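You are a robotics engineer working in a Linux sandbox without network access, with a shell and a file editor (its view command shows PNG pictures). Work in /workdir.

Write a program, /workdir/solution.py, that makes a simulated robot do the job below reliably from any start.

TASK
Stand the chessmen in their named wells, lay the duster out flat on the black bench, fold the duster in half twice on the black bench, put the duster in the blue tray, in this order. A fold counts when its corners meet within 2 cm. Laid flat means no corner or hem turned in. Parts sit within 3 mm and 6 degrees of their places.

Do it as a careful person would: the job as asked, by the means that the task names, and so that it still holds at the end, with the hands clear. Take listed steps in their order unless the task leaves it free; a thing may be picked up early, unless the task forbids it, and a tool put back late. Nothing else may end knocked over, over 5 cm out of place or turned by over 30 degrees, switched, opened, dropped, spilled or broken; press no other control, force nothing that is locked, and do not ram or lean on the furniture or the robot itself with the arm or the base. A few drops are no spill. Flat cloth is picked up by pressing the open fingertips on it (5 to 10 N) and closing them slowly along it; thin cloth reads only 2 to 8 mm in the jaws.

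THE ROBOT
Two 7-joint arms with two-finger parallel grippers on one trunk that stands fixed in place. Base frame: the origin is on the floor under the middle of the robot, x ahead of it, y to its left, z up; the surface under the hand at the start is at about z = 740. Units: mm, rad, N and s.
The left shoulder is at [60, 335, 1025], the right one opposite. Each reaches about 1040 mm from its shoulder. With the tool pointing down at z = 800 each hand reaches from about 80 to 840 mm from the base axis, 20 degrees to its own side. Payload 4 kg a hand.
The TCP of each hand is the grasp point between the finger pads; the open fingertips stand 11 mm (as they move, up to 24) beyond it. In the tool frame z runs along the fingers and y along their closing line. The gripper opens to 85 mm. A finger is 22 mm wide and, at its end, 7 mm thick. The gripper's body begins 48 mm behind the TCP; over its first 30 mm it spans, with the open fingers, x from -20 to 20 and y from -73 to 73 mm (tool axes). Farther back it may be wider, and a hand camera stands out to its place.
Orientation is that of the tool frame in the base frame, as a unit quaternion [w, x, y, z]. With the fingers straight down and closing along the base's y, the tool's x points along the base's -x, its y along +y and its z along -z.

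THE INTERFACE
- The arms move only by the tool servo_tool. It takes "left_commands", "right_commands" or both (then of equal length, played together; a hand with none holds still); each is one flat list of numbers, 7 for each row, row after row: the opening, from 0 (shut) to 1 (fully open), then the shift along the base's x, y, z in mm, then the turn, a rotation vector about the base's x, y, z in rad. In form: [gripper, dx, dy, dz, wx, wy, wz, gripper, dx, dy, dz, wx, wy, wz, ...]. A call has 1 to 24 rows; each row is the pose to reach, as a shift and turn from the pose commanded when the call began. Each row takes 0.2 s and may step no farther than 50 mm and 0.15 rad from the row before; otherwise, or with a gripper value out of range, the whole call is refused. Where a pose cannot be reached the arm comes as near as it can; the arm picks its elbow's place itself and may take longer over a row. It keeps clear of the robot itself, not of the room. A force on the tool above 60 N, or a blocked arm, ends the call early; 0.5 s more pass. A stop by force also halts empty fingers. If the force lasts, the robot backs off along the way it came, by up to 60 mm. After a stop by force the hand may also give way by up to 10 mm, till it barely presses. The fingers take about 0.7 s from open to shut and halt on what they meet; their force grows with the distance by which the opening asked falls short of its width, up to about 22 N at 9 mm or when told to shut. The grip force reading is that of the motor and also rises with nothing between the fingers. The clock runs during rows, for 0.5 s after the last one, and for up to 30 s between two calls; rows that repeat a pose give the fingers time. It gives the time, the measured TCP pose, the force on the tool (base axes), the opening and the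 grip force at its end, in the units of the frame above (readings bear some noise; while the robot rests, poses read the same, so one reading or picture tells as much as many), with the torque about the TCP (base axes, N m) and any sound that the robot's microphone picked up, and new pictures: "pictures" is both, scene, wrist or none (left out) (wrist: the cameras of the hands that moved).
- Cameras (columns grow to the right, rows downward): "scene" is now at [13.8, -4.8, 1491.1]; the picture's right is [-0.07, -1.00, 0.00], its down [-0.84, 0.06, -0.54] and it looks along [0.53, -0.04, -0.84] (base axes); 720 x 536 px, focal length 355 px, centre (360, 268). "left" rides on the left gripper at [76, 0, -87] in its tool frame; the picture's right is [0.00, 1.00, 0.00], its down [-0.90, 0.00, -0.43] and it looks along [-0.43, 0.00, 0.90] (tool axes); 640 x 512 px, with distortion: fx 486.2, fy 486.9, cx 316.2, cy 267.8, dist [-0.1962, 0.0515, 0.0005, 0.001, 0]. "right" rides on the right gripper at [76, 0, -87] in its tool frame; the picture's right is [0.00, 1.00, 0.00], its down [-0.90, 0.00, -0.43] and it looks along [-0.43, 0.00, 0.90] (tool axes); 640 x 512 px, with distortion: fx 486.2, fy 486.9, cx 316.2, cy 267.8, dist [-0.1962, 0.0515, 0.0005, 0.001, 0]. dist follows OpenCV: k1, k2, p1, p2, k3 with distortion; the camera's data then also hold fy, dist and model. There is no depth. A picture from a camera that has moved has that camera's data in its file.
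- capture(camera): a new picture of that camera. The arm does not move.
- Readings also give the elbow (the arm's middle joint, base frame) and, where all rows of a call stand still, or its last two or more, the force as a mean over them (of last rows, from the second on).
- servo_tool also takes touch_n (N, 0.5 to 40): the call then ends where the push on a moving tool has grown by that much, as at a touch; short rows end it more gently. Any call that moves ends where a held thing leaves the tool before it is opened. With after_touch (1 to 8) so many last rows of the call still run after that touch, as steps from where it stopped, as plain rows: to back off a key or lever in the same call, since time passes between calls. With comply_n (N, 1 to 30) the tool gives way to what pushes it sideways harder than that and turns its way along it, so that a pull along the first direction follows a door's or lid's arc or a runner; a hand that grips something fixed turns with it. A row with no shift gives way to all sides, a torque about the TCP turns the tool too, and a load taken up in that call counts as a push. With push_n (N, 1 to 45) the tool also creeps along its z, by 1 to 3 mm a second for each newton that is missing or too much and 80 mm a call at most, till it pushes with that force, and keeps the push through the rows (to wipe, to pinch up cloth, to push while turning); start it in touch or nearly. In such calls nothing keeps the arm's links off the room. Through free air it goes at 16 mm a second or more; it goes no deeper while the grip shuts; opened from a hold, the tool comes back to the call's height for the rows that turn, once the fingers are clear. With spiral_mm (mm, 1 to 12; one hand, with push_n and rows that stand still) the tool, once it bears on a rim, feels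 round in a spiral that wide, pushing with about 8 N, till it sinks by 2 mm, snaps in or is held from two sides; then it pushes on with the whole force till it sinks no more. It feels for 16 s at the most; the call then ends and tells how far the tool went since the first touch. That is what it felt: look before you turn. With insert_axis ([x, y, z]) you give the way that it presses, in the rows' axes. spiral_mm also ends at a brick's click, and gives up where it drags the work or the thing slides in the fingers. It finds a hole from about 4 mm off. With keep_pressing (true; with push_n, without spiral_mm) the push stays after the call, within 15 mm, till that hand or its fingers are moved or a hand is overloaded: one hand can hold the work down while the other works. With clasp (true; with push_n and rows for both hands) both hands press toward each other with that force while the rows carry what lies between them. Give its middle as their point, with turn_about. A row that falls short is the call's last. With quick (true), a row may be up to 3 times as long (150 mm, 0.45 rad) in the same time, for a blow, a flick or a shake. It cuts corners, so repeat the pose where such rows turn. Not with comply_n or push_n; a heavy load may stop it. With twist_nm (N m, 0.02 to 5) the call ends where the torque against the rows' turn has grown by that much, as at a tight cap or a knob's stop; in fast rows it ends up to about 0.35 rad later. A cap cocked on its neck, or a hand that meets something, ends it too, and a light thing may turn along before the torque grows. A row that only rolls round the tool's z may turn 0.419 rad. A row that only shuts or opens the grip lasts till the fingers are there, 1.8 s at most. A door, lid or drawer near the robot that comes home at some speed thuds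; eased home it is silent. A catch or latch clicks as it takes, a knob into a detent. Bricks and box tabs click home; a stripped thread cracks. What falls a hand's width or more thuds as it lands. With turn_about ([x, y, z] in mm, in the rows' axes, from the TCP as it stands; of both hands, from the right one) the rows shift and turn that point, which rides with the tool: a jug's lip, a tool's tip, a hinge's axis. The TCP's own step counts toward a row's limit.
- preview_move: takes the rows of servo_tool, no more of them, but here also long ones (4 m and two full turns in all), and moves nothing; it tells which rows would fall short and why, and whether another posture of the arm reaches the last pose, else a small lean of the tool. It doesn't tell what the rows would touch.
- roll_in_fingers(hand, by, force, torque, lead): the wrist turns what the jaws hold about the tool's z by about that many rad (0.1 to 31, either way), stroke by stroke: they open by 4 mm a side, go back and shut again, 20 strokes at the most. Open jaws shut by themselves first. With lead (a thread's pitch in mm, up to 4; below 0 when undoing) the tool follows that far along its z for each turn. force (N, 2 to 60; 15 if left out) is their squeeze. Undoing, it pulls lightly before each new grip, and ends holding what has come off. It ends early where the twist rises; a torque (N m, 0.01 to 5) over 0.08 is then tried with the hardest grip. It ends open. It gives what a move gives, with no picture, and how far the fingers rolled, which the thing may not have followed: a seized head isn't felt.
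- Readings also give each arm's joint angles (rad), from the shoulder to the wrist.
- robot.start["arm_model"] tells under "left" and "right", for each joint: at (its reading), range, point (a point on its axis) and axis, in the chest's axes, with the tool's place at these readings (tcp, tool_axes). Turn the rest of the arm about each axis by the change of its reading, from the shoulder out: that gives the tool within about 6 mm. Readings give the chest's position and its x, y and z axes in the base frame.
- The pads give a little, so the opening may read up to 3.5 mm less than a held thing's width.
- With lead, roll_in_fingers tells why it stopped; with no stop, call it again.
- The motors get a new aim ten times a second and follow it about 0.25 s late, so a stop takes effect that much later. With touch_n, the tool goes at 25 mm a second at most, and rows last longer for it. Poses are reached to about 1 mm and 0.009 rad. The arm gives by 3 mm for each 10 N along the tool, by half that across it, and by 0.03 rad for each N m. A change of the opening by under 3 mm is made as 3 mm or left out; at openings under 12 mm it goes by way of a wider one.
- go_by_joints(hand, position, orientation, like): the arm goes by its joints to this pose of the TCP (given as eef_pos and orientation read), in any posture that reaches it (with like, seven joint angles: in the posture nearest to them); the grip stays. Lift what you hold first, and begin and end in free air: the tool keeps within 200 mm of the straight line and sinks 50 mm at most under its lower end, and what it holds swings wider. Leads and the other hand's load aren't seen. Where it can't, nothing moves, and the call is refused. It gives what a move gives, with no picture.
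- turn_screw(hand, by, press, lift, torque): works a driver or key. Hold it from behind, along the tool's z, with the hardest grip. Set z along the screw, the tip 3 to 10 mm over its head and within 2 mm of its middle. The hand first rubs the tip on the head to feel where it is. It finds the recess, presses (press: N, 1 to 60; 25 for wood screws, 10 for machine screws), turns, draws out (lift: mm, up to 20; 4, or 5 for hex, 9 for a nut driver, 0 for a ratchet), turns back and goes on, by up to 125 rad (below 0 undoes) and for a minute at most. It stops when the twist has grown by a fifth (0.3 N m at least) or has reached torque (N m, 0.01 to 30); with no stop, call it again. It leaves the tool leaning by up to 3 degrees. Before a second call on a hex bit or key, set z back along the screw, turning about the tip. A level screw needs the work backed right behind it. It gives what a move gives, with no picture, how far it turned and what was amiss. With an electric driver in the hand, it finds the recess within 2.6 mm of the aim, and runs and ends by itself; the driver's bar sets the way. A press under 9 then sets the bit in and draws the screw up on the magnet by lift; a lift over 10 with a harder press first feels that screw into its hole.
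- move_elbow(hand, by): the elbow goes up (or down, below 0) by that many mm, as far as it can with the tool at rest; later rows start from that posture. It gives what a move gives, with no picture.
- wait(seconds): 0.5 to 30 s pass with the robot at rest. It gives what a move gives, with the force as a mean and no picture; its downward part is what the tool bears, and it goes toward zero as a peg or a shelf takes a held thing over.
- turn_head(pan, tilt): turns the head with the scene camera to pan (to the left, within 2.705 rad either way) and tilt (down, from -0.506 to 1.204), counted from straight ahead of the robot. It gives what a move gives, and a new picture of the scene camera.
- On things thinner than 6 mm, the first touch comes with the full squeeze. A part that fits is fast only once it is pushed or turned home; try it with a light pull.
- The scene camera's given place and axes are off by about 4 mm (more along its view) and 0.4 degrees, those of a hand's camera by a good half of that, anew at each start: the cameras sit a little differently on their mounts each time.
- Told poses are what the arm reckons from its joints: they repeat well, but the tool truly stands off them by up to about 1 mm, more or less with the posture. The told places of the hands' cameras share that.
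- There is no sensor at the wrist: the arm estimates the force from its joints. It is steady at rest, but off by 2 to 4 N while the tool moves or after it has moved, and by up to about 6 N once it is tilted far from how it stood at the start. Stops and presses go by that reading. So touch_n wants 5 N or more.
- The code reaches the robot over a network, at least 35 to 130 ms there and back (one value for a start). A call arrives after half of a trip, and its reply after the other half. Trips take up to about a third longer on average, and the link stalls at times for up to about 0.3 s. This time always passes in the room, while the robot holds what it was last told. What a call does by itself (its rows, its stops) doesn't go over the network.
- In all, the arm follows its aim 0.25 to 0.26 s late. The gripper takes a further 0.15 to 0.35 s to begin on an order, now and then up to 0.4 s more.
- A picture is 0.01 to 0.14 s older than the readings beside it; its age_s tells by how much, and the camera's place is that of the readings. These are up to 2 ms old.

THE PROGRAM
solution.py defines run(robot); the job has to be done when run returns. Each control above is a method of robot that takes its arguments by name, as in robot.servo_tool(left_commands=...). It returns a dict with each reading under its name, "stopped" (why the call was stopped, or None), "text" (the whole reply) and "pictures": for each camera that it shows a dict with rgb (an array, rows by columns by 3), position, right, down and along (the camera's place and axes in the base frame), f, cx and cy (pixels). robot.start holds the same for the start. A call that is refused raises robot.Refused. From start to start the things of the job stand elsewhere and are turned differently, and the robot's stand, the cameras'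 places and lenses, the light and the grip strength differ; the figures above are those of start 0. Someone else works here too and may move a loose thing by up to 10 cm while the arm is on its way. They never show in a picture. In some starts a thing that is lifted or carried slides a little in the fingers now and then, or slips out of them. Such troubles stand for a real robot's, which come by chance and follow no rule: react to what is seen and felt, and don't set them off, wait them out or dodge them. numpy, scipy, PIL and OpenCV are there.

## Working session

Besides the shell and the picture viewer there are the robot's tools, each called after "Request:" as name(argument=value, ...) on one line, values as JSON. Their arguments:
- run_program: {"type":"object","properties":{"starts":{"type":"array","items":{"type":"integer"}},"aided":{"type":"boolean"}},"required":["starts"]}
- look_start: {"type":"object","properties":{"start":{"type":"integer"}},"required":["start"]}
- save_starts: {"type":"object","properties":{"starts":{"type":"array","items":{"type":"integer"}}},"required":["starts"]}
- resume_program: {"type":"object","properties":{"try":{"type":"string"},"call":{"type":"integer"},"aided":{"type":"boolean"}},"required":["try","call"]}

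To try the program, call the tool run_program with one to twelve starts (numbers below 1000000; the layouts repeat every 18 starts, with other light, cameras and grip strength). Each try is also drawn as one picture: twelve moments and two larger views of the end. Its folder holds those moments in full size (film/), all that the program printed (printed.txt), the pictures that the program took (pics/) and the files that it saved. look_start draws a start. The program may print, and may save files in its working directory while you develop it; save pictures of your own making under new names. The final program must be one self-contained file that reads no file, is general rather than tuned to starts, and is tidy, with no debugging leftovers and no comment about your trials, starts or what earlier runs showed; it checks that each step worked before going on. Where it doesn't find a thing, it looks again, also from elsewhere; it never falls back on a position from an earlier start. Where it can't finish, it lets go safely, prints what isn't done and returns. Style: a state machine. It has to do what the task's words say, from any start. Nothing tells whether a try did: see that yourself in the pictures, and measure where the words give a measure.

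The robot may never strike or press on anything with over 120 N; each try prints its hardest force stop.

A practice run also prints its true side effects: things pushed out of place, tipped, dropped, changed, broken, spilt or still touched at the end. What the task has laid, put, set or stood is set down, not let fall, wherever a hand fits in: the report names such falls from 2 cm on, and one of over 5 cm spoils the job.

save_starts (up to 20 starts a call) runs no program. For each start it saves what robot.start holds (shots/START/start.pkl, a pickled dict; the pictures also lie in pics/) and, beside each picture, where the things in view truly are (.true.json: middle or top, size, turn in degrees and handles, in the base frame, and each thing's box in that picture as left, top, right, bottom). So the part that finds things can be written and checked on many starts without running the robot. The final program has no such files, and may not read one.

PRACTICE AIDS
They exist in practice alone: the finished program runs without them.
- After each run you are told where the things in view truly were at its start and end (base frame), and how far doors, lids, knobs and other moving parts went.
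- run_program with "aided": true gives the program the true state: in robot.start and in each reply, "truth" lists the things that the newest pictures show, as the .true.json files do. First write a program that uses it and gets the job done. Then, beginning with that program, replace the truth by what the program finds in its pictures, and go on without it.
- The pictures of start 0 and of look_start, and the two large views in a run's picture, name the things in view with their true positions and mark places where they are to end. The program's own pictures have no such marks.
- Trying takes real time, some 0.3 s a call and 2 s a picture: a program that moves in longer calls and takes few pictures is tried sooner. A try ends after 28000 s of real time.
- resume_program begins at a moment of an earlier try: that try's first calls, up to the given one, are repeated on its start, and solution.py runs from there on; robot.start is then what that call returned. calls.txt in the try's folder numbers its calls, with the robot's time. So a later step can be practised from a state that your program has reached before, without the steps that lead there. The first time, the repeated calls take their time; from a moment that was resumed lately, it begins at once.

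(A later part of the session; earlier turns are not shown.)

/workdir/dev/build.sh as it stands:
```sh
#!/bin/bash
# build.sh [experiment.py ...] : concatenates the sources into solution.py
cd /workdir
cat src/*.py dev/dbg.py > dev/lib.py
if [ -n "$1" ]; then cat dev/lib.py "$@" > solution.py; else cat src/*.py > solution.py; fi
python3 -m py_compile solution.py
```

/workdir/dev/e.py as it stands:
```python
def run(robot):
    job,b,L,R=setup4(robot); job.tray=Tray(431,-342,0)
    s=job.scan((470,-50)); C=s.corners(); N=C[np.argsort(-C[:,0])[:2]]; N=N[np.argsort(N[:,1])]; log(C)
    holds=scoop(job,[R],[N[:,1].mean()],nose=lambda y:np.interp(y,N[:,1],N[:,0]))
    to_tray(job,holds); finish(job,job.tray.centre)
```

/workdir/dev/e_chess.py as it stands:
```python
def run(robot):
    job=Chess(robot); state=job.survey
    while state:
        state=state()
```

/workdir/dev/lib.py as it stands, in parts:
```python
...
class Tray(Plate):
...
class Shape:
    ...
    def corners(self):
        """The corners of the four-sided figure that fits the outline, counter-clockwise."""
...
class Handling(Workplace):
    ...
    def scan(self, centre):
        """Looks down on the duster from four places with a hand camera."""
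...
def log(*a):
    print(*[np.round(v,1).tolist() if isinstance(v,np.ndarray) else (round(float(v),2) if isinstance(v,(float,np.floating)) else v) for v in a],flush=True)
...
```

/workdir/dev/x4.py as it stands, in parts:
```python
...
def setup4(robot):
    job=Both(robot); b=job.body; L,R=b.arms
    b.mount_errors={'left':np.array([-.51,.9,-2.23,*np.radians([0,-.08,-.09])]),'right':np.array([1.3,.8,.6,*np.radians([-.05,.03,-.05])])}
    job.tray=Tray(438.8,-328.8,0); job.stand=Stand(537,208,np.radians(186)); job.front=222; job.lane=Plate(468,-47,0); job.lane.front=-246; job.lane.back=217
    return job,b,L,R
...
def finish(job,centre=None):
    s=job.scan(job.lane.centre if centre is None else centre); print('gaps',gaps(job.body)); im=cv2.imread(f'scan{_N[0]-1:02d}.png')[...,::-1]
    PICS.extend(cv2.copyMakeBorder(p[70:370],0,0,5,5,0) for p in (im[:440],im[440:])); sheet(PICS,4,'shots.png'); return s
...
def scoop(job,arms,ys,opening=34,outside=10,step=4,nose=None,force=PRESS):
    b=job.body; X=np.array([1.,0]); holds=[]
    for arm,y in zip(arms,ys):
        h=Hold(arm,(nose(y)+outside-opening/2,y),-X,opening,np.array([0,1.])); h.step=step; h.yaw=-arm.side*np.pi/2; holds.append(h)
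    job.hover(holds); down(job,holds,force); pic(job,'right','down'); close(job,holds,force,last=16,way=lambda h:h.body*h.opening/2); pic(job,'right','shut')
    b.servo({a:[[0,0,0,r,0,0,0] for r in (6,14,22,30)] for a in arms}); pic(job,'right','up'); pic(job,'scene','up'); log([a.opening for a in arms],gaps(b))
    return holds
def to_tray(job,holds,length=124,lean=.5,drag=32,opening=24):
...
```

View /workdir/runs/043_start4/shots.png

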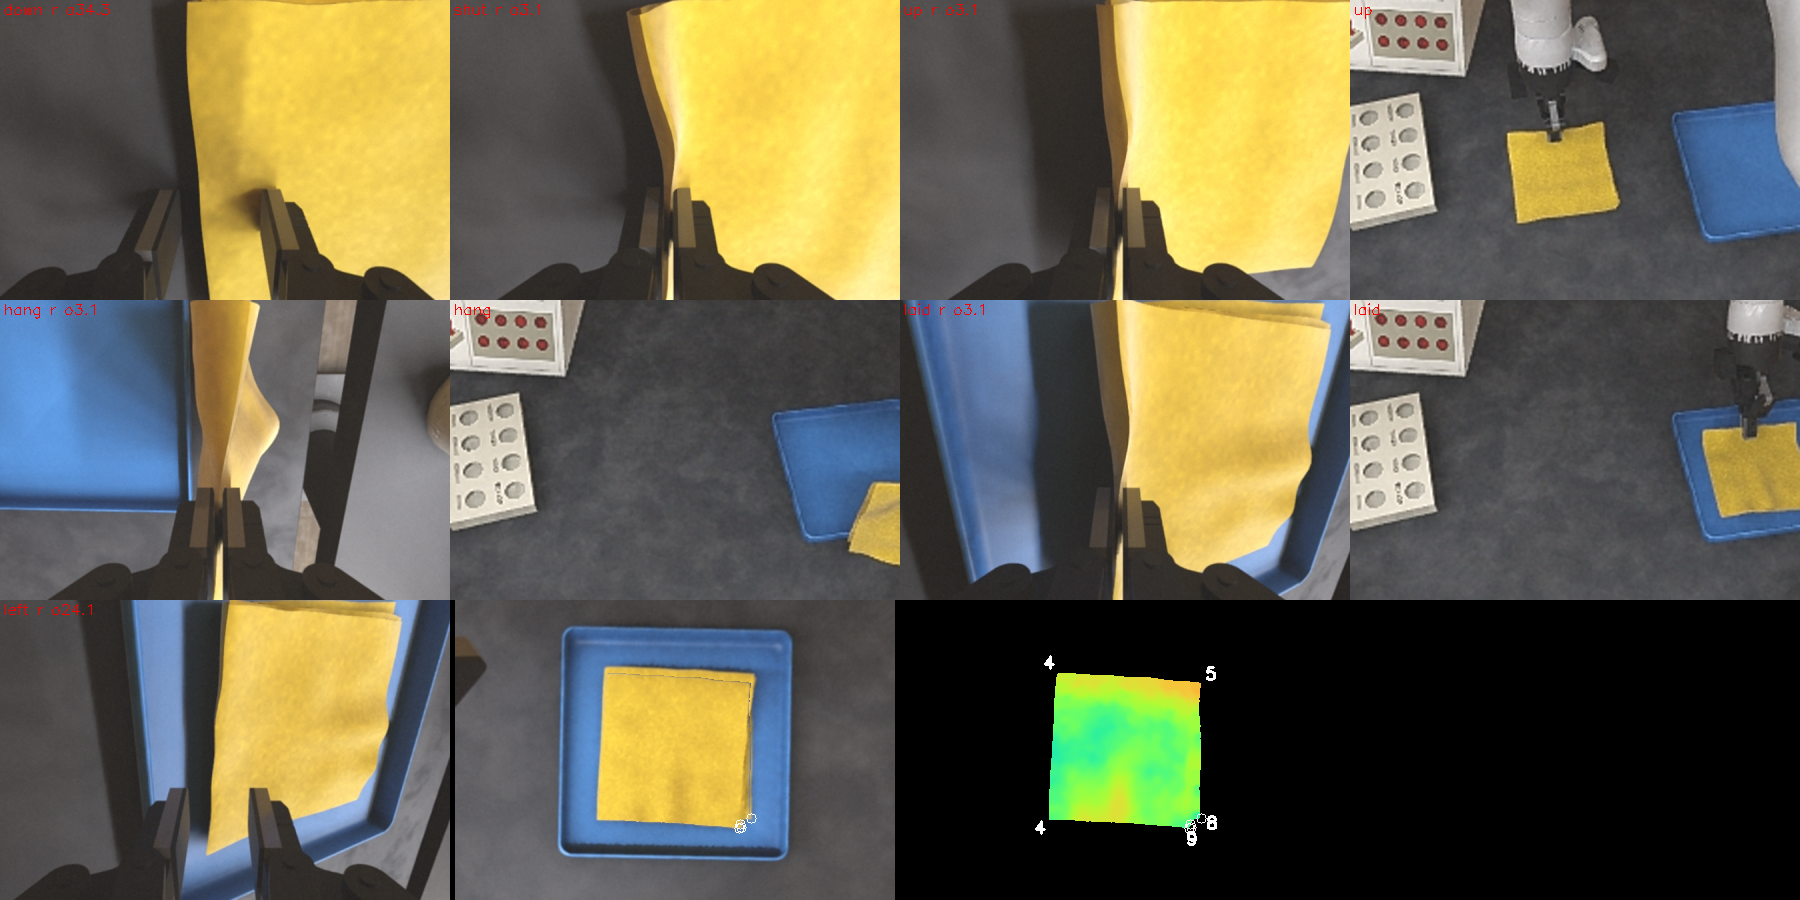

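```bash
cd /workdir; sed -i 's/\[N\[:,1\].mean()\]/[N[:,1].mean()-22]/; s/to_tray(job,holds); finish/job.tray=Tray(431,-342-22,0); to_tray(job,holds); finish/' dev/e.py && dev/build.sh dev/x4.py dev/e.py
```

```text
(no output)
```

Request:
resume_program(try="042_start4", call=353, aided=true)

```text
start 4: the program ran to its end; ended at 717 s after 38 calls; force stops 0; side effects: none; picture: runs/044_start4/film.png
truly, at the start (base frame, mm): cream show stand middle [535.0, 202.0, 752.0], turned -177.0 degrees; red bishop middle [250.0, 284.0, 771.0], turned 117.0 degrees; red queen middle [307.0, 286.0, 779.0], turned 48.0 degrees; red king middle [329.0, 574.0, 786.0], turned 127.0 degrees; red bishop middle [506.0, 364.0, 771.0], turned -146.0 degrees; red rook middle [487.0, 435.0, 766.0], turned -99.0 degrees; red knight middle [276.0, 189.0, 769.0], turned 129.0 degrees; red knight middle [354.0, 371.0, 769.0], turned 151.0 degrees; red rook middle [406.0, 438.0, 766.0], turned -169.0 degrees; duster middle [468.0, 36.0, 764.0], its own corners [[527.0, 19.0, 741.0], [520.0, -66.0, 741.0], [404.0, 53.0, 775.0], [442.0, 134.0, 773.0]], 20% lying open; black bench top [610.0, 30.0, 740.0], turned -90.0 degrees; tray top [440.0, -330.0, 744.0], turned -90.0 degrees; blue tray middle [440.0, -330.0, 751.0], turned -90.0 degrees
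truly, at the end (base frame, mm): cream show stand middle [537.0, 208.0, 752.0], turned -174.0 degrees; red bishop middle [250.0, 284.0, 771.0], turned 117.0 degrees; red queen middle [307.0, 286.0, 779.0], turned 48.0 degrees; red king middle [329.0, 574.0, 786.0], turned 127.0 degrees; red bishop middle [506.0, 364.0, 771.0], turned -146.0 degrees; red rook middle [487.0, 435.0, 766.0], turned -99.0 degrees; red knight middle [276.0, 189.0, 769.0], turned 129.0 degrees; red knight middle [354.0, 371.0, 769.0], turned 151.0 degrees; red rook middle [406.0, 438.0, 766.0], turned -169.0 degrees; duster middle [425.0, -348.0, 747.0], its own corners [[354.0, -417.0, 745.0], [354.0, -415.0, 745.0], [365.0, -421.0, 745.0], [354.0, -415.0, 747.0]], 26% lying open; black bench top [610.0, 30.0, 740.0], turned -90.0 degrees; tray top [431.0, -342.0, 744.0], turned -91.0 degrees; blue tray middle [431.0, -342.0, 751.0], turned -91.0 degrees; leaflet middle [833.0, 266.0, 873.0], turned -104.0 degrees
[[396.4, 22.1], [401.7, -126.7], [551.1, -118.7], [541.1, 27.6]]
[2.7] ([3, 5, 5, 6, 10, 12], 0.23, 789.0)
hang [[-4.9, -48.2, -131.4], [19.1, -49.2, -129.4], [16.1, -57.2, -126.4], [-9.9, -45.2, -128.4]]
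gaps ([2, 2, 3, 12, 13, 13], 0.26, 762.0)
```

```bash
cd /workdir && cat > dev/e.py <<'E'
def run(robot):
    job,b,L,R=setup4(robot); job.tray=Tray(431,-342,0)
    s=job.scan((470,-50)); C=s.corners(); N=C[np.argsort(-C[:,0])[:2]]; N=N[np.argsort(N[:,1])]; log(C)
    holds=scoop(job,[L,R],[N[1,1]-15,N[0,1]+15],nose=lambda y:np.interp(y,N[:,1],N[:,0]))
    to_tray(job,holds); finish(job,job.tray.centre)
E
dev/build.sh dev/x4.py dev/e.py
```

```text
(no output)
```

Request:
resume_program(try="042_start4", call=353, aided=true)

```text
start 4: the program ran to its end; ended at 721 s after 38 calls; force stops 0; side effects: none; picture: runs/045_start4/film.png
truly, at the start (base frame, mm): cream show stand middle [535.0, 202.0, 752.0], turned -177.0 degrees; red bishop middle [250.0, 284.0, 771.0], turned 117.0 degrees; red queen middle [307.0, 286.0, 779.0], turned 48.0 degrees; red king middle [329.0, 574.0, 786.0], turned 127.0 degrees; red bishop middle [506.0, 364.0, 771.0], turned -146.0 degrees; red rook middle [487.0, 435.0, 766.0], turned -99.0 degrees; red knight middle [276.0, 189.0, 769.0], turned 129.0 degrees; red knight middle [354.0, 371.0, 769.0], turned 151.0 degrees; red rook middle [406.0, 438.0, 766.0], turned -169.0 degrees; duster middle [468.0, 36.0, 764.0], its own corners [[527.0, 19.0, 741.0], [520.0, -66.0, 741.0], [404.0, 53.0, 775.0], [442.0, 134.0, 773.0]], 20% lying open; black bench top [610.0, 30.0, 740.0], turned -90.0 degrees; tray top [440.0, -330.0, 744.0], turned -90.0 degrees; blue tray middle [440.0, -330.0, 751.0], turned -90.0 degrees
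truly, at the end (base frame, mm): cream show stand middle [537.0, 208.0, 752.0], turned -174.0 degrees; red bishop middle [250.0, 284.0, 771.0], turned 117.0 degrees; red queen middle [307.0, 286.0, 779.0], turned 48.0 degrees; red king middle [329.0, 574.0, 786.0], turned 127.0 degrees; red bishop middle [506.0, 364.0, 771.0], turned -146.0 degrees; red rook middle [487.0, 435.0, 766.0], turned -99.0 degrees; red knight middle [276.0, 189.0, 769.0], turned 129.0 degrees; red knight middle [354.0, 371.0, 769.0], turned 151.0 degrees; red rook middle [406.0, 438.0, 766.0], turned -169.0 degrees; duster middle [428.0, -348.0, 747.0], its own corners [[359.0, -418.0, 746.0], [360.0, -417.0, 745.0], [363.0, -416.0, 745.0], [360.0, -418.0, 747.0]], 26% lying open; black bench top [610.0, 30.0, 740.0], turned -90.0 degrees; tray top [431.0, -342.0, 744.0], turned -91.0 degrees; blue tray middle [431.0, -342.0, 751.0], turned -91.0 degrees; leaflet middle [833.0, 266.0, 873.0], turned -104.0 degrees
[[396.4, 22.0], [401.7, -126.8], [551.3, -118.8], [541.1, 27.7]]
[2.4, 4.1] ([3, 4, 5, 7, 10, 12], 0.23, 786.0)
hang [[-2.4, -12.4, -130.8], [22.6, -10.4, -128.8], [22.6, -14.4, -127.8], [-1.4, -14.4, -127.8]]
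gaps ([1, 2, 2, 3, 4, 5], 0.26, 763.0)
```

View /workdir/runs/045_start4/shots.png

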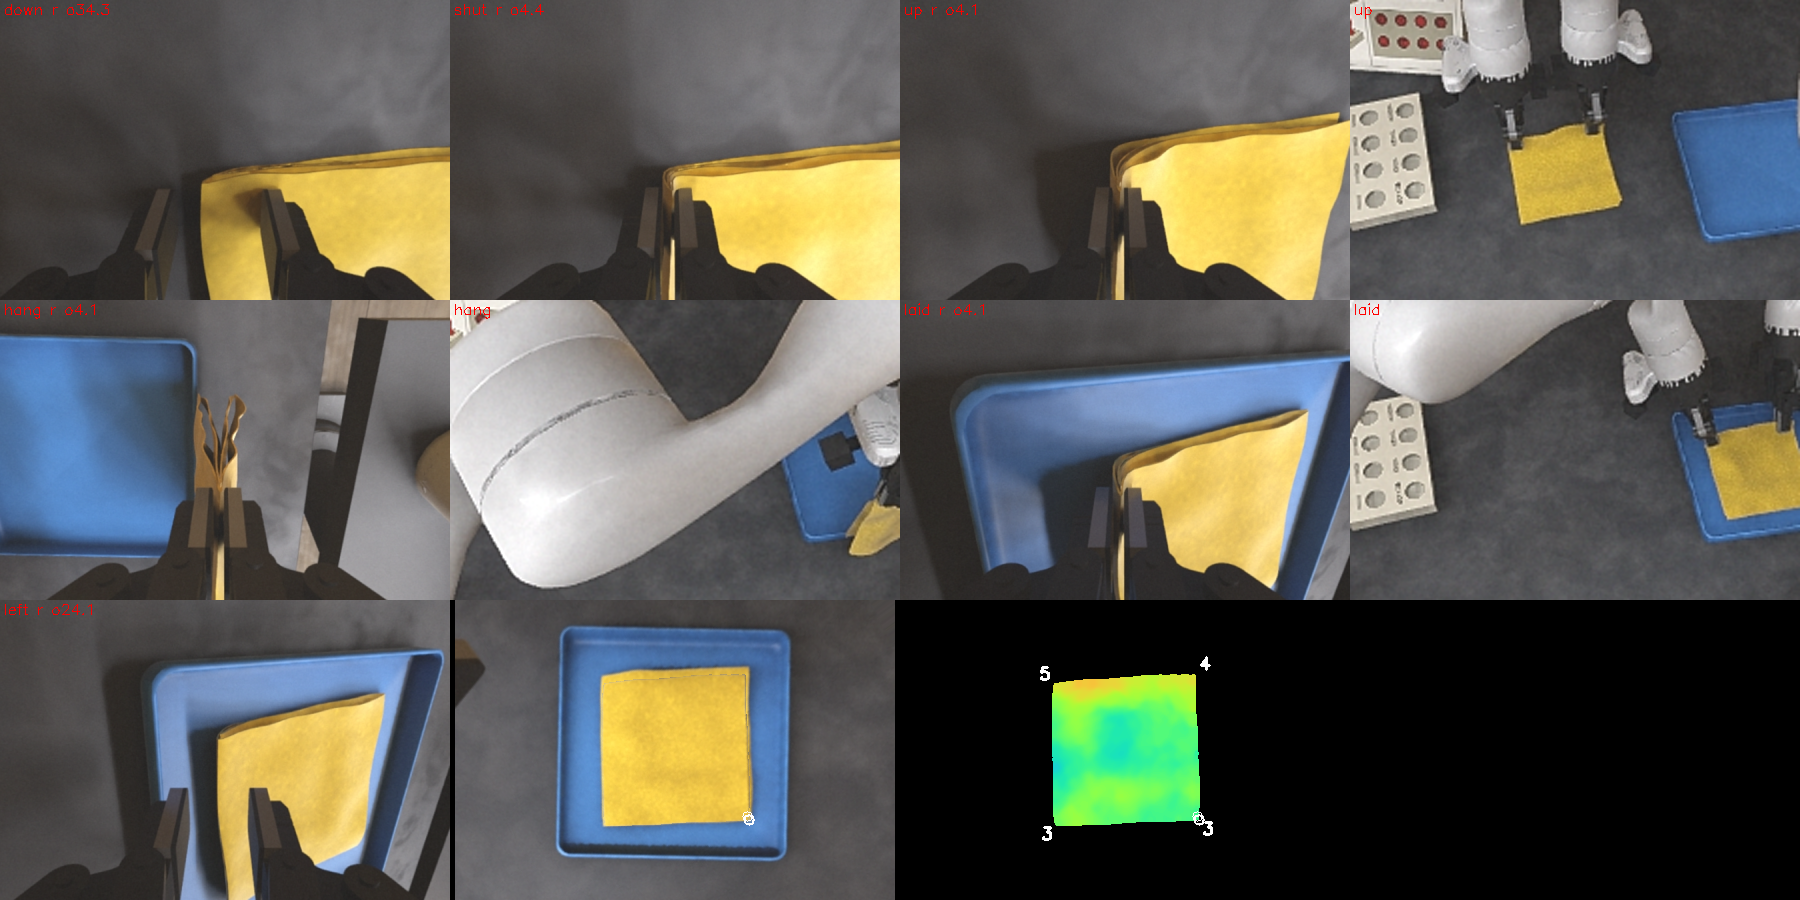

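```bash
cd /workdir && sed -n 130,382p src/k_chessjob.py
```

```text
            raise Setback('the stand is not to be seen')
        if not self.stand or np.linalg.norm(stand.centre - self.stand.centre) > 25:
            half_turns = np.round((self.stand.yaw - stand.yaw) / np.pi) if self.stand else 0
            self.stand = Stand(*stand.centre, stand.yaw + np.pi * half_turns)
        self.leaflet = find_leaflet(view, hidden | grow(silhouette(view, [stand.solid]), 3)) or self.leaflet
        red = red_mask(view) & ~hidden
        if self.leaflet:
            red &= ~silhouette(view, [self.leaflet.solid]) | ~grow(white_mask(view, hidden), 3)
            red &= ~ndimage.binary_erosion(silhouette(view, [self.leaflet.solid]), iterations=8)
        self.loose = [man for man in self.loose
                      if grow(red, 3)[silhouette(view, man.parts) & ~hidden].mean() > 0.7]
        self.spots = red_spots(view, red & ~self.known_red(view, 4))
        flog('survey',self.stand.pose,'spots',np.array(self.spots),'leaflet',self.leaflet and self.leaflet.solid[:2,:2]) #DBG
        return self.calibrate if self.labels is None else self.identify

    def known_red(self, view, margin):
        return grow(silhouette(view, [part for man in self.men for part in man.parts]), margin)

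    def stand_view(self):
        view = self.body.look('left')
        return PlateView(Stand, view, fingers_in(view, self.left))

    def calibrate(self):
        """Measures the stand and the hand camera's mounting from all round, and reads the labels."""
        arm, stand, views = self.left, self.stand, []
        arm.set_grip(FULL_OPENING)
        self.body.mount_errors.pop('left', None)
        base = bearing(stand.centre - arm.shoulder[:2])
        for roll, distance in ((0.8, 270), (2.35, 240), (3.9, 270), (5.45, 240)):
            yaws = base + roll + np.array([0, 0.3, -0.3, 0.6, -0.6])
            poses = self.look_poses(arm, stand.place((0, 0)), distance, 0.36, yaws)
            if not poses:
                continue
            self.travel(arm, *poses[0][1:])
            seen = self.stand_view()
            guess, _ = search_stand(seen.view, ~seen.clear, stand.centre - 120, stand.centre + 120)
            found = seen.locate(guess, free_height=3)
            flog('calib view',found.pose[:2],np.degrees(found.yaw),found.support) #DBG
            if found.support > 0.6:
                if np.linalg.norm(found.centre - stand.centre) > 12:
                    views = []
                self.stand = stand = found
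                views.append(seen)
        if len(views) < 3:
            raise Setback('the stand could not be measured')
        error, stand, gap = calibrate_camera(views, stand)
        labels, match = read_labels(views, stand)
        flog('calib',np.round(error[:3],2).tolist(),np.degrees(error[3:]).round(2).tolist(),stand.pose[:2],np.degrees(stand.yaw),'gap',gap,labels,match) #DBG
        if gap > 0.8 or match < 0.15:
            raise Setback('the stand could not be read')
        self.body.mount_errors['left'], self.stand, self.labels = error, stand, labels
        return self.identify

    def red_view(self):
        view = self.body.look('left')
        return RedView(view, fingers_in(view, self.left) | yellow_mask(view))

    def identify(self):
        """Looks at a red thing from the side to tell which chessman it is."""
        if not self.spots:
            return self.choose
        arm = self.left
        spot = min(self.spots, key=lambda s: np.linalg.norm(s - arm.position[:2]))
        others = [s for s in self.spots if s is not spot] + [man.position[:2] for man in self.men]

        def crowding(yaw):
            offsets = (np.reshape(others, (-1, 2)) - spot) @ turn_z(yaw)[:2, :2]
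            return np.sum((np.abs(offsets[:, 0]) < 115) * np.maximum(42 - np.abs(offsets[:, 1]), 0))

        poses = self.look_poses(arm, at_height(spot, BENCH_Z + 30), 260, 0.8, np.arange(24) * np.pi / 12)
        for _ in range(3):
            if not poses:
                break
            yaw, position, frame = min(poses, key=lambda p: crowding(p[0]) + 3 * self.effort(arm, *p[1:]))
            poses = [p for p in poses if abs(wrap(p[0] - yaw)) > 0.7]
            self.travel(arm, position, frame)
            self.recognise(self.red_view())
            if not any(s is spot for s in self.spots):
                return self.identify
        self.spots = [s for s in self.spots if s is not spot]
        return self.identify

    def recognise(self, red):
        """Adds the chessmen that this view shows beyond doubt."""
        view = red.view
        known = self.known_red(view, 3)
        for pixels in blobs(red.mask, 300):
            rows = pixels[:, 1], pixels[:, 0]
            place = view.on_plane(pixels.mean(0), BENCH_Z + 25)
            offset = place - view.position
            if (known[rows].mean() > 0.3 or not red.clear[rows].all() or np.linalg.norm(offset) > 380
                    or np.hypot(*offset[:2]) < -0.7 * offset[2]):
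                continue
            fits = standing_men(red, pixels, KINDS.values())
            best, rival = fits[0], next(man for man in fits if man.kind is not fits[0].kind)
            explained = grow(silhouette(view, best.parts), 3)[rows].mean()
            log('  fit',best.kind.name,best.position[:2],np.degrees(best.facing),best.misfit,rival.kind.name,rival.misfit,explained) #DBG
            if best.misfit < 0.45 and rival.misfit > 1.4 * best.misfit and explained > 0.97:
                best.sighting = red
                self.loose.append(best)
                self.spots = [s for s in self.spots if np.linalg.norm(s - best.middle[:2]) > 35]

    def choose(self):
        """Picks the next chessman, in the leaflet's order, with its well and the way to hold it."""
        free = [well for well in range(len(WELLS)) if well not in self.seated]
        if not free:
            return self.inspect
        options = []
        for man, well in itertools.product(self.loose, free):
            rank = list(KINDS).index(man.kind.name)
            if self.labels[well] == man.kind.name and not any(o[0] < rank for o in options):
                plan = self.plan_transfer(man, well)
                if plan:
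                    options.append((rank, plan[0], man, well, plan[1]))
        if not options:
            raise Setback('no chessman that is still wanted can be taken')
        _, cost, self.man, self.well, self.grasp = min(options, key=lambda o: o[:2])
        log('choose',self.man.kind.name,self.man.position[:2],'well',self.well,np.degrees(np.array(self.grasp)),cost) #DBG
        return self.take

    def grasp_cost(self, kind, foot, yaw, lean, opening, points):
        position, frame = grasp_pose(kind, foot, yaw, lean)
        if not all(self.left.can_reach(position + rise * UP, frame) for rise in (0, 110)):
            return np.inf
        gap = hand_clearance(position, frame, opening, points)
        roll = self.left.posture(position, frame)[2]
        return np.inf if gap < 2.5 else 40 / min(gap, 16) + 2 * max(abs(roll - np.pi) - 2.2, 0)

    def plan_transfer(self, man, well):
        """The cheapest (cost, (yaw to take it, lean, yaw to set it)), or None."""
        kind, points = man.kind, self.obstacles(but=man)
        seat = self.stand.place(WELLS[well], WELL_FLOOR)
        offsets = np.arange(2) * np.pi if kind.name == 'KNIGHT' else np.arange(24) * np.pi / 12
        best = (np.inf, None)
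        for lean in LEANS:
            if best[0] < 5 + 12 * abs(lean):
                break
            takes = [self.grasp_cost(kind, man.position, man.facing + o, lean, kind.width + 14, points)
                     for o in offsets]
            sets = [self.grasp_cost(kind, seat, self.stand.yaw + o, lean, kind.width + 9, points)
                    for o in offsets]
            for (a, take), (b, put) in itertools.product(zip(offsets, takes), zip(offsets, sets)):
                if kind.facets and abs(wrap(a - b, 2 * np.pi / kind.facets)) > 0.01:
                    continue
                twist = abs(wrap(man.facing + a - self.stand.yaw - b))
                cost = take + put + 12 * abs(lean) + 0.3 * twist
                if cost < best[0]:
                    best = (cost, (a, lean, b))
        return best if best[1] else None

    def take(self):
        """Closes in on the chessman with a look at each stage, grips it and lifts it."""
        arm, man, (offset, lean, _) = self.left, self.man, self.grasp
        kind = man.kind
        arm.grip = FULL_OPENING
        for rise in (110, kind.height - kind.tip_height + 12):
            position, frame = grasp_pose(kind, man.position, man.facing + offset, lean)
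            if rise > 100:
                self.travel(arm, position + rise * UP, frame)
            else:
                arm.move((position + rise * UP, frame), grip=kind.width + 14)
            red = self.red_view()
            seen = fit_man(man, [red], SLIDING[:3 if kind.facets else 2])
            log('  hover',seen.position[:2],np.degrees(seen.facing),seen.misfit) #DBG
            if seen.misfit > 0.9 or np.linalg.norm(seen.position - man.position) > 5:
                self.loose.remove(man)
                self.spots.append(man.position[:2])
                raise Setback(f'the {kind.name.lower()} is not where it was')
            man.position, man.frame = seen.position, seen.frame
        position, frame = grasp_pose(kind, man.position, man.facing + offset, lean)
        arm.move((position + rise * UP, frame))
        if arm.shift(-rise * UP, step=8, touch_n=9):
            raise Setback('the hand met something on the way down')
        arm.set_grip(kind.width + 3)
        arm.set_grip(0)
        brief(arm,'  gripped') #DBG
        self.loose.remove(man)
        if not -4.5 < arm.opening - kind.width < 3:
            raise Setback(f'the {kind.name.lower()} is not in the fingers')
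        if kind.facets:
            man.frame = turn_z(swing_and_yaw(arm.frame)[1] - offset)
        man = fit_man(man, [self.red_view()], SLIDING[:2])
        self.hold(man)
        log('  standing in grip',self.held.position,man.misfit) #DBG
        arm.shift(30 * UP, step=15)
        return self.carry

    def hold(self, man):
        """Notes a chessman's pose in the tool frame."""
        arm = self.left
        self.held = Man(man.kind, (man.position - arm.position) @ arm.frame, arm.frame.T @ man.frame)

    def in_hand(self):
        arm, held = self.left, self.held
        return Man(held.kind, arm.position + arm.frame @ held.position, arm.frame @ held.frame)

    def check_hold(self, red):
        """Measures how the chessman now sits in the fingers."""
        arm, man = self.left, self.in_hand()
        x, y, z = arm.frame.T
        pivot = arm.position + 8 * z - man.position
        freedom = [[*x, 0, 0, 0], [*y, 0, 0, 0], [*z, 0, 0, 0],
                   [*np.cross(pivot, 0.02 * y), *0.02 * y], [*np.cross(pivot, 0.02 * x), *0.02 * x]]
        seen = fit_man(man, [red], freedom, rounds=4, stiffness=[3, 10, 1, 1, 5])
        log('  in hand',(seen.position-man.position)@arm.frame,np.degrees(rotvec_of(seen.frame@man.frame.T)@arm.frame),seen.misfit,'o',arm.opening) #DBG
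        return seen

    def carry(self):
        """Brings the chessman over its well and lines it up by sight."""
        arm, (_, lean, offset) = self.left, self.grasp
        self.check_hold(self.red_view())
        frame = tool_frame(self.stand.yaw + offset, lean)
        load = surface_points(self.held)
        for gap in (45, 5):
            foot = self.stand.place(WELLS[self.well], STAND_TOP + gap)
            if gap > 10:
                self.travel(arm, foot - frame @ self.held.position, frame, load, step=35)
            else:
                arm.move((foot - frame @ self.held.position, frame), step=20)
            red = self.red_view()
            self.check_hold(red)
            stand = PlateView(Stand, red.view, ~red.clear).fit(self.stand, (4, 2, 1.5))
            log('  stand',stand.pose[:2],np.degrees(stand.yaw),stand.support) #DBG
            if stand.support < 0.5:
                raise Setback('the stand is not where it was')
            self.stand = stand
        return self.seat

    def seat(self):
        """Lowers the chessman into its well, lets go and looks at the result."""
        arm, kind = self.left, self.held.kind
        for _ in range(3):
            miss = self.stand.place(WELLS[self.well], 0) - at_height(self.in_hand().position, 0)
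            log('  miss',np.round(miss,2).tolist()) #DBG
            if np.linalg.norm(miss) < 0.35:
                break
            arm.shift(miss)
        arm.shift((WELL_FLOOR - 4 - self.in_hand().position[2]) * UP, step=3, touch_n=7)
        brief(arm,'  down'); log('  foot',self.in_hand().position,self.stand.place(WELLS[self.well])) #DBG
        if self.in_hand().position[2] > STAND_TOP - 5:
            raise Setback('the chessman did not go into its well')
        arm.set_grip(kind.width + 9)
        self.seated[self.well] = Man(kind, np.zeros(3), np.eye(3))
        self.held = None
        arm.shift((kind.height - kind.tip_height + 50) * UP, step=20)
        seen = fit_man(self.seated_man(self.well), [self.red_view()], SLIDING)
        log('  seated',self.stand.local(seen.position)-WELLS[self.well],np.degrees(wrap(seen.facing-self.stand.yaw)),seen.misfit,'t',self.body.readings['t'],'rt',_time.time()-_T0) #DBG
        return self.choose

    def inspect(self):
        self.park()
        return None
```

```bash
cd /workdir && cat src/e_chess.py src/f_stand.py
```

```text
# ---------------------------------------------------------------- chessmen

def turned(*profile):
    """A convex turned part from (radius, height) pairs."""
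    ring = heading(np.arange(28) * np.pi / 14).T
    return np.concatenate([at_height(radius * ring, z) for radius, z in profile])


def block(xs, ys, zs):
    return np.array(list(itertools.product(xs, ys, zs)), float)


def slab(half_thickness, *outline):
    return np.array([(x, y, z) for x, z in outline for y in (-half_thickness, half_thickness)])


def ball(radius, centre):
    angles = np.linspace(0.3, np.pi - 0.3, 5)
    return turned(*zip(radius * np.sin(angles), radius * np.cos(angles))) + centre


def around(part, count):
    return [part @ turn_z(2 * np.pi * k / count).T for k in range(count)]


def shaft(collar):
    return [turned((12.6, 0), (14, 1.5), (14, 9), (9.3, 16)), turned((9.3, 16), (7.1, 22)),
            turned((7.1, 22), (6.7, collar)), turned((10.3, collar), (10.3, collar + 3))]


class Kind:
    """A kind of chessman: its shape, and where the fingertips go to hold it."""

    def __init__(self, name, count, parts, tip_height, width, facets):
        self.name, self.count, self.parts = name, count, parts
        self.tip_height, self.width = tip_height, width
        self.facets = facets  # how many equivalent ways it can face; 0 for any
        self.points = np.concatenate(parts)
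        self.height = self.points[:, 2].max()


KINDS = {kind.name: kind for kind in (
    Kind('KING', 1, [*shaft(54), turned((7.3, 57), (11.1, 72), (6, 75)),
                     block((-2.2, 2.2), (-2.2, 2.2), (75, 92)),
                     block((-6.5, 6.5), (-2.2, 2.2), (82.5, 87))], 48, 22, 0),
    Kind('QUEEN', 1, [*shaft(50), turned((7.3, 53), (11.1, 68), (4, 71.5)), ball(3.3, (0, 0, 74.5)),
                      turned((11, 69), (10.3, 71))], 44, 22, 0),
    Kind('BISHOP', 2, [*shaft(39), turned((5.2, 42), (8.2, 49), (7.2, 55), (2, 63))], 31, 20.6, 0),
    Kind('KNIGHT', 2, [turned((12.6, 0), (14, 1.5), (14, 9), (10, 15)),
                       slab(7, (8, 15), (-8.5, 15), (-10.3, 36), (-6, 52), (0, 58)),
                       slab(6, (0, 53), (4, 53.5), (16.2, 42), (15, 36.5), (11.5, 34), (0, 39))],
         32, 14, 1),
    Kind('ROOK', 2, [turned((12.6, 0), (14, 1.5), (14, 9), (9.7, 15)), turned((9.7, 15), (8.5, 36)),
                     turned((8.5, 36), (11.2, 40), (11.2, 47)),
                     *around(block((7, 11), (-3.2, 3.2), (47, 52)), 4)], 33, 22.4, 0))}


class Man:
    """A chessman; `position` is the middle of its foot, and it faces along its frame's x."""

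    def __init__(self, kind, position, frame):
        self.kind, self.position, self.frame = kind, np.array(position, float), frame
        self.misfit = np.inf

    @property
    def upright(self):
        return self.frame[2, 2] > 0.95

    @property
    def facing(self):
        return bearing(self.frame[:, 0])

    def place(self, points):
        return self.position + np.asarray(points, float) @ self.frame.T

    @property
    def parts(self):
        return [self.place(part) for part in self.kind.parts]

    @property
    def middle(self):
        return self.place([0, 0, self.kind.height / 2])

    def moved(self, shift, rotvec):
        return Man(self.kind, self.position + shift, turn(rotvec) @ self.frame)

    def rim(self, view):
        """Points of its own frame that make up its outline in this view."""
        hulls, points = [], []
        for part in self.kind.parts:
            pixels = view.project(self.place(part))
            order = cv2.convexHull(pixels.astype(np.float32), returnPoints=False)[:, 0]
            corners, following = pixels[order], np.roll(pixels[order], -1, 0)
            lengths = np.linalg.norm(following - corners, axis=1) + 1e-9
            normals = (following - corners)[:, ::-1] * [1, -1] / lengths[:, None]
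            normals *= np.sign(np.sum(normals * (corners - corners.mean(0))))
            hulls.append((normals, np.sum(normals * corners, 1)))
            marks = np.append(0, np.cumsum(lengths))
            spots = np.linspace(0, marks[-1], int(np.clip(marks[-1] / 2.5, 8, 120)), endpoint=False)
            loop = part[np.append(order, order[0])]
            points.append(np.stack([np.interp(spots, marks, c) for c in loop.T], 1))
        points = np.concatenate(points)
        pixels = view.project(self.place(points))
        depth = np.min([(pixels @ normals.T - offsets).max(1) for normals, offsets in hulls], 0)
        return points[depth > -0.25]


class RedView:
    """A view with the outline of everything red in it; `hidden` marks what covers the scene."""

    def __init__(self, view, hidden=None):
        self.view, self.mask = view, red_mask(view)
        self.distance = signed_distance(self.mask)
        self.clear = ~grow(~view.valid if hidden is None else hidden | ~view.valid, 3)

    def gaps(self, points):
        """How far points stand outside the red outline, in mm."""
        scale = np.linalg.norm(points - self.view.position, axis=1) / self.view.f
        return self.view.sample(self.distance, points) * scale


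def fit_man(man, red_views, freedom, rounds=3, stiffness=0.0):
    """Fits a chessman to red outlines. `freedom` has a row (shift, turn) for each way it may move."""
    freedom = np.asarray(freedom, float)
    total = np.zeros(len(freedom))
    for softness in np.geomspace(2.5, 0.5, rounds):
        rims = [man.rim(red.view) for red in red_views]
        whole = sum(map(len, rims))
        rims = [rim[red.view.sample(red.clear, man.place(rim)) > 0.99]
                for red, rim in zip(red_views, rims)]
        if sum(map(len, rims)) < max(0.3 * whole, 20):
            man.misfit = np.inf
            return man

        def gaps(amounts):
            trial = man.moved(*np.split(amounts @ freedom, 2))
            return np.concatenate([red.gaps(trial.place(rim)) for red, rim in zip(red_views, rims)])

        amounts = np.zeros(len(freedom))
        for _ in range(6):
            now = gaps(amounts)
            slopes = np.stack([gaps(amounts + e) - gaps(amounts - e)
                               for e in 0.25 * np.eye(len(freedom))], 1) / 0.5
            weighted = slopes.T / (1 + (now / softness) ** 2)
            hold = np.diag(np.broadcast_to(stiffness, len(freedom)))
            amounts -= np.linalg.solve(weighted @ slopes + hold + 0.3 * np.eye(len(freedom)),
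                                       weighted @ now + hold @ (total + amounts))
        misfit = np.minimum(np.abs(gaps(amounts)), 3.0).mean()
        total += amounts
        man = man.moved(*np.split(amounts @ freedom, 2))
        man.misfit = misfit
    return man


SLIDING = [[1, 0, 0, 0, 0, 0], [0, 1, 0, 0, 0, 0], [0, 0, 0, 0, 0, 0.07]]


def standing_men(red, pixels, kinds, floor=BENCH_Z):
    """Fits of each kind, standing, to a red blob; the best first."""
    spots = red.view.on_plane(pixels, floor + 4)[:, :2]
    nadir = red.view.position[:2]
    ranges = np.linalg.norm(spots - nadir, axis=1)
    near_end = spots[ranges < ranges.min() + 26].mean(0)
    fits = []
    for kind in kinds:
        for facing in np.arange(0, 2 * np.pi, np.pi / 4) if kind.name == 'KNIGHT' else [0.0]:
            man = Man(kind, at_height(near_end, floor), turn_z(facing))
            fits.append(fit_man(man, [red], SLIDING))
    return sorted(fits, key=lambda man: man.misfit)


# ---------------------------------------------------------------- the stand and the tray

STAND_TOP = BENCH_Z + 24.0
WELLS = np.array([(x, y) for y in (36.0, -20.0) for x in (-75.0, -25.0, 25.0, 75.0)])
WELL_RADIUS = 14.5
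WELL_FLOOR = STAND_TOP - 8.0
LABEL_BELOW_WELL = 22.7
TRAY_FLOOR = BENCH_Z + 4.0


def edge_model(half, rounding, holes=()):
    """Points on a plate's outline and on the rims of its holes, with normals that leave the top."""
    ring = heading(np.arange(24) * np.pi / 12).T
    points = [hole + WELL_RADIUS * ring for hole in holes]
    normals = [-ring] * len(holes)
    for normal in heading(np.arange(4) * np.pi / 2).T.round():
        reach = abs(half @ left_of(normal)) - rounding
        along = np.arange(-reach, reach + 1, 5.0)[:, None] * left_of(normal)
        points.append(normal * half + along)
        normals.append(np.tile(normal, (len(along), 1)))
    points = np.concatenate(points)
    return points, np.concatenate(normals), np.arange(len(points)) < len(ring) * len(holes)


class Plate:
    """A rectangular thing on the bench."""
    half = top = edges = None

    def __init__(self, x, y, yaw):
        self.pose = np.array([x, y, yaw], float)
        self.centre, self.yaw = self.pose[:2], yaw
        self.axes = turn_z(yaw)[:2, :2]
        self.support = 0.0

    def place(self, points, z=None):
        return at_height(self.centre + np.asarray(points, float) @ self.axes.T, z or self.top)

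    def local(self, points):
        return (np.asarray(points, float)[..., :2] - self.centre) @ self.axes

    def distance(self, points):
        """From points to the outline; negative inside."""
        beyond = np.abs(self.local(points)) - self.half
        return np.linalg.norm(np.maximum(beyond, 0), axis=-1) + np.minimum(beyond.max(-1), 0)

    @property
    def solid(self):
        corners = self.half * [(1, 1), (1, -1), (-1, -1), (-1, 1)]
        return np.concatenate([self.place(corners), self.place(corners, BENCH_Z)])


class Stand(Plate):
    half, top = np.array([105.0, 60.0]), STAND_TOP
    edges = edge_model(half, 5, WELLS)

    @staticmethod
    def shade(view):
        return channels(view).mean(0)


class Tray(Plate):
    half, top = np.array([110.0, 110.0]), BENCH_Z + 21.0
    edges = edge_model(half, 25)

    @staticmethod
    def shade(view):
        r, _, b = channels(view)
        return np.maximum(b - r, 0)


def search_tray(view):
    """The tray's rough pose from the largest blue patch."""
    found = blobs(blue_mask(view), 400)
    if not found:
        return None
    centre, sides, angle = cv2.minAreaRect(view.on_plane(found[0], BENCH_Z + 12)[:, :2].astype(np.float32))
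    return Tray(*centre, wrap(np.radians(angle), np.pi / 2)) if 180 < max(sides) < 290 else None


def search_stand(view, hidden, low, high):
    """The best match of a pale plate with wells on the dark bench, and its strength."""
    plan = Plan(np.subtract(low, 130), np.add(high, 130), 3.0)
    pale = paleness(view)
    known = view.valid & ~hidden & ~grow(yellow_mask(view) | red_mask(view), 1)
    dark = np.percentile(pale[known], 35)
    picture = plan.of(view, np.where(known, np.clip(pale - dark - 0.35, -0.35, 0.6), 0), STAND_TOP)
    grid = Plan((-129, -129), (130, 130), 3.0).points
    best = (-np.inf, None)
    for yaw in np.radians(np.arange(0, 180, 4)):
        gap = np.maximum(Stand(0, 0, yaw).distance(grid), 0)
        inside, ring = gap == 0, (gap > 3) & (gap < 24)
        template = (inside / inside.sum() - ring / ring.sum()).astype(np.float32)
        _, score, _, corner = cv2.minMaxLoc(cv2.matchTemplate(picture, template, cv2.TM_CCORR))
        if score > best[0]:
            best = (score, Stand(*(plan.places(corner) + 129), yaw))
    return best[1], best[0]


class PlateView:
    """Finds the edges of a plate's top in one view."""

    def __init__(self, kind, view, hidden):
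        self.kind, self.view, self.shade = kind, view, kind.shade(view)
        self.clear = ~grow(~view.valid | hidden | red_mask(view) | yellow_mask(view), 3)
        self.pixels, self.which = np.zeros((0, 2)), np.zeros(0, int)

    def find_edges(self, plate, reach):
        points, normals, on_hole = plate.edges
        offsets = np.arange(-reach - 1.5, reach + 1.51, 0.25)
        lines = plate.place(points[:, None] + offsets[:, None] * normals[:, None])
        profiles = self.view.sample(self.shade, lines)
        fall = -ndimage.gaussian_filter1d(profiles, 1.6, axis=1, order=1)[:, 5:-5] * 4
        rows, peak = np.arange(len(fall)), np.clip(fall.argmax(1), 1, fall.shape[1] - 2)
        before, top, after = (fall[rows, peak + k] for k in (-1, 0, 1))
        offset = offsets[5 + peak] + 0.125 * (before - after) / np.minimum(before + after - 2 * top, -1e-6)
        side_shows = ~on_hole & (np.sum((plate.local(self.view.position) - points) * normals, 1) > 0)
        usable = ~side_shows & (self.view.sample(self.clear, lines).min(1) > 0.99)
        good = usable & (top > 0.012 * profiles[:, :4].mean(1) + 1) & (top >= np.maximum(before, after))
        self.which = np.flatnonzero(good)
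        self.pixels = self.view.project(plate.place(points[good] + offset[good, None] * normals[good]))
        return usable.sum()

    def gaps(self, pose, rise=0.0):
        plate = self.kind(*pose)
        found = plate.local(self.view.on_plane(self.pixels, plate.top + rise))
        return np.sum((found - plate.edges[0][self.which]) * plate.edges[1][self.which], 1)

    def fit(self, plate, reaches=(7, 4, 2, 1.5), free_height=0.01):
        """Refines a plate's pose; its `support` is the share of its visible edges that fit."""
        for reach in reaches:
            usable = self.find_edges(plate, reach)
            if len(self.which) < 30:
                return self.kind(*plate.pose)
            fit = least_squares(lambda p: np.append(self.gaps(p[:3], p[3]), 0.3 * p[3] / free_height),
                                [*plate.pose, 0], loss='cauchy', f_scale=reach / 4,
                                x_scale=[1, 1, 0.01, free_height])
            plate = self.kind(*fit.x[:3])
            self.view.position = self.view.position - fit.x[3] * UP
        plate.support = np.sum(np.abs(fit.fun[:-1]) < 0.7) / max(usable, 60)
        return plate

    def locate(self, guess, free_height=0.01):
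        """Tries the guess both ways round, since only the holes tell them apart."""
        position, fits = self.view.position, []
        for half_turn in (0, np.pi):
            fits.append(self.fit(self.kind(*guess.centre, guess.yaw + half_turn), free_height=free_height))
            self.view.position = position
        return self.fit(max(fits, key=lambda plate: plate.support), (5, 3, 1.5), free_height)


def calibrate_camera(plate_views, plate):
    """The hand camera's mounting error and the plate's pose that agree with all the views."""
    spread = np.array([2.5] * 3 + [0.005] * 3)

    def gaps(p):
        for seen in plate_views:
            seen.view.correct(p[3:])
        return np.concatenate([seen.gaps(p[:3]) for seen in plate_views] + [2 * p[3:] / spread])

    fit = least_squares(gaps, [*plate.pose, *np.zeros(6)], loss='soft_l1', f_scale=0.7,
                        x_scale=[1, 1, 0.01, *spread])
    return fit.x[3:], type(plate)(*fit.x[:3]), np.median(np.abs(gaps(fit.x)))


def word_picture(ink):
    """The inked part of a picture, brought to a standard size and contrast."""
    solid = ink > 0.45 * ink.max()
    rows = np.flatnonzero(solid.sum(1) >= 0.25 * solid.sum(1).max())
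    columns = np.flatnonzero(solid[rows].any(0))
    word = cv2.resize(ink[rows[0]:rows[-1] + 1, columns[0]:columns[-1] + 1], (72, 14),
                      interpolation=cv2.INTER_AREA)
    word = cv2.GaussianBlur(word, (0, 0), 1.3)
    return unit((word - word.mean()).ravel())


def printed_word(word):
    ink = np.zeros((80, 400), np.uint8)
    cv2.putText(ink, word, (10, 62), cv2.FONT_HERSHEY_SIMPLEX, 2, 255, 6)
    return word_picture(ink.astype(np.float32))


def read_labels(stand_views, stand):
    """The name under each well, and the weakest match among them."""
    names = [kind.name for kind in KINDS.values() for _ in range(kind.count)]
    words = np.array([printed_word(name) for name in names])
    strip = np.stack(np.meshgrid(np.arange(-22, 22, 0.25), np.arange(5.5, -5.5, -0.25)), -1)
    matches = np.zeros((len(WELLS), len(names)))
    for row, well in zip(matches, WELLS):
        points = stand.place(strip + well - [0, LABEL_BELOW_WELL])
        readings = []
        for seen in stand_views:
            if seen.view.sample(seen.clear, points).min() > 0.99:
                grey = seen.view.sample(seen.shade, points)
                readings.append(words @ word_picture(np.maximum(np.percentile(grey, 75) - grey, 1e-3)))
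        if readings:
            row[:] = np.mean(readings, 0)
    wells, chosen = linear_sum_assignment(-matches)
    return [names[k] for k in chosen], matches[wells, chosen].min()
```

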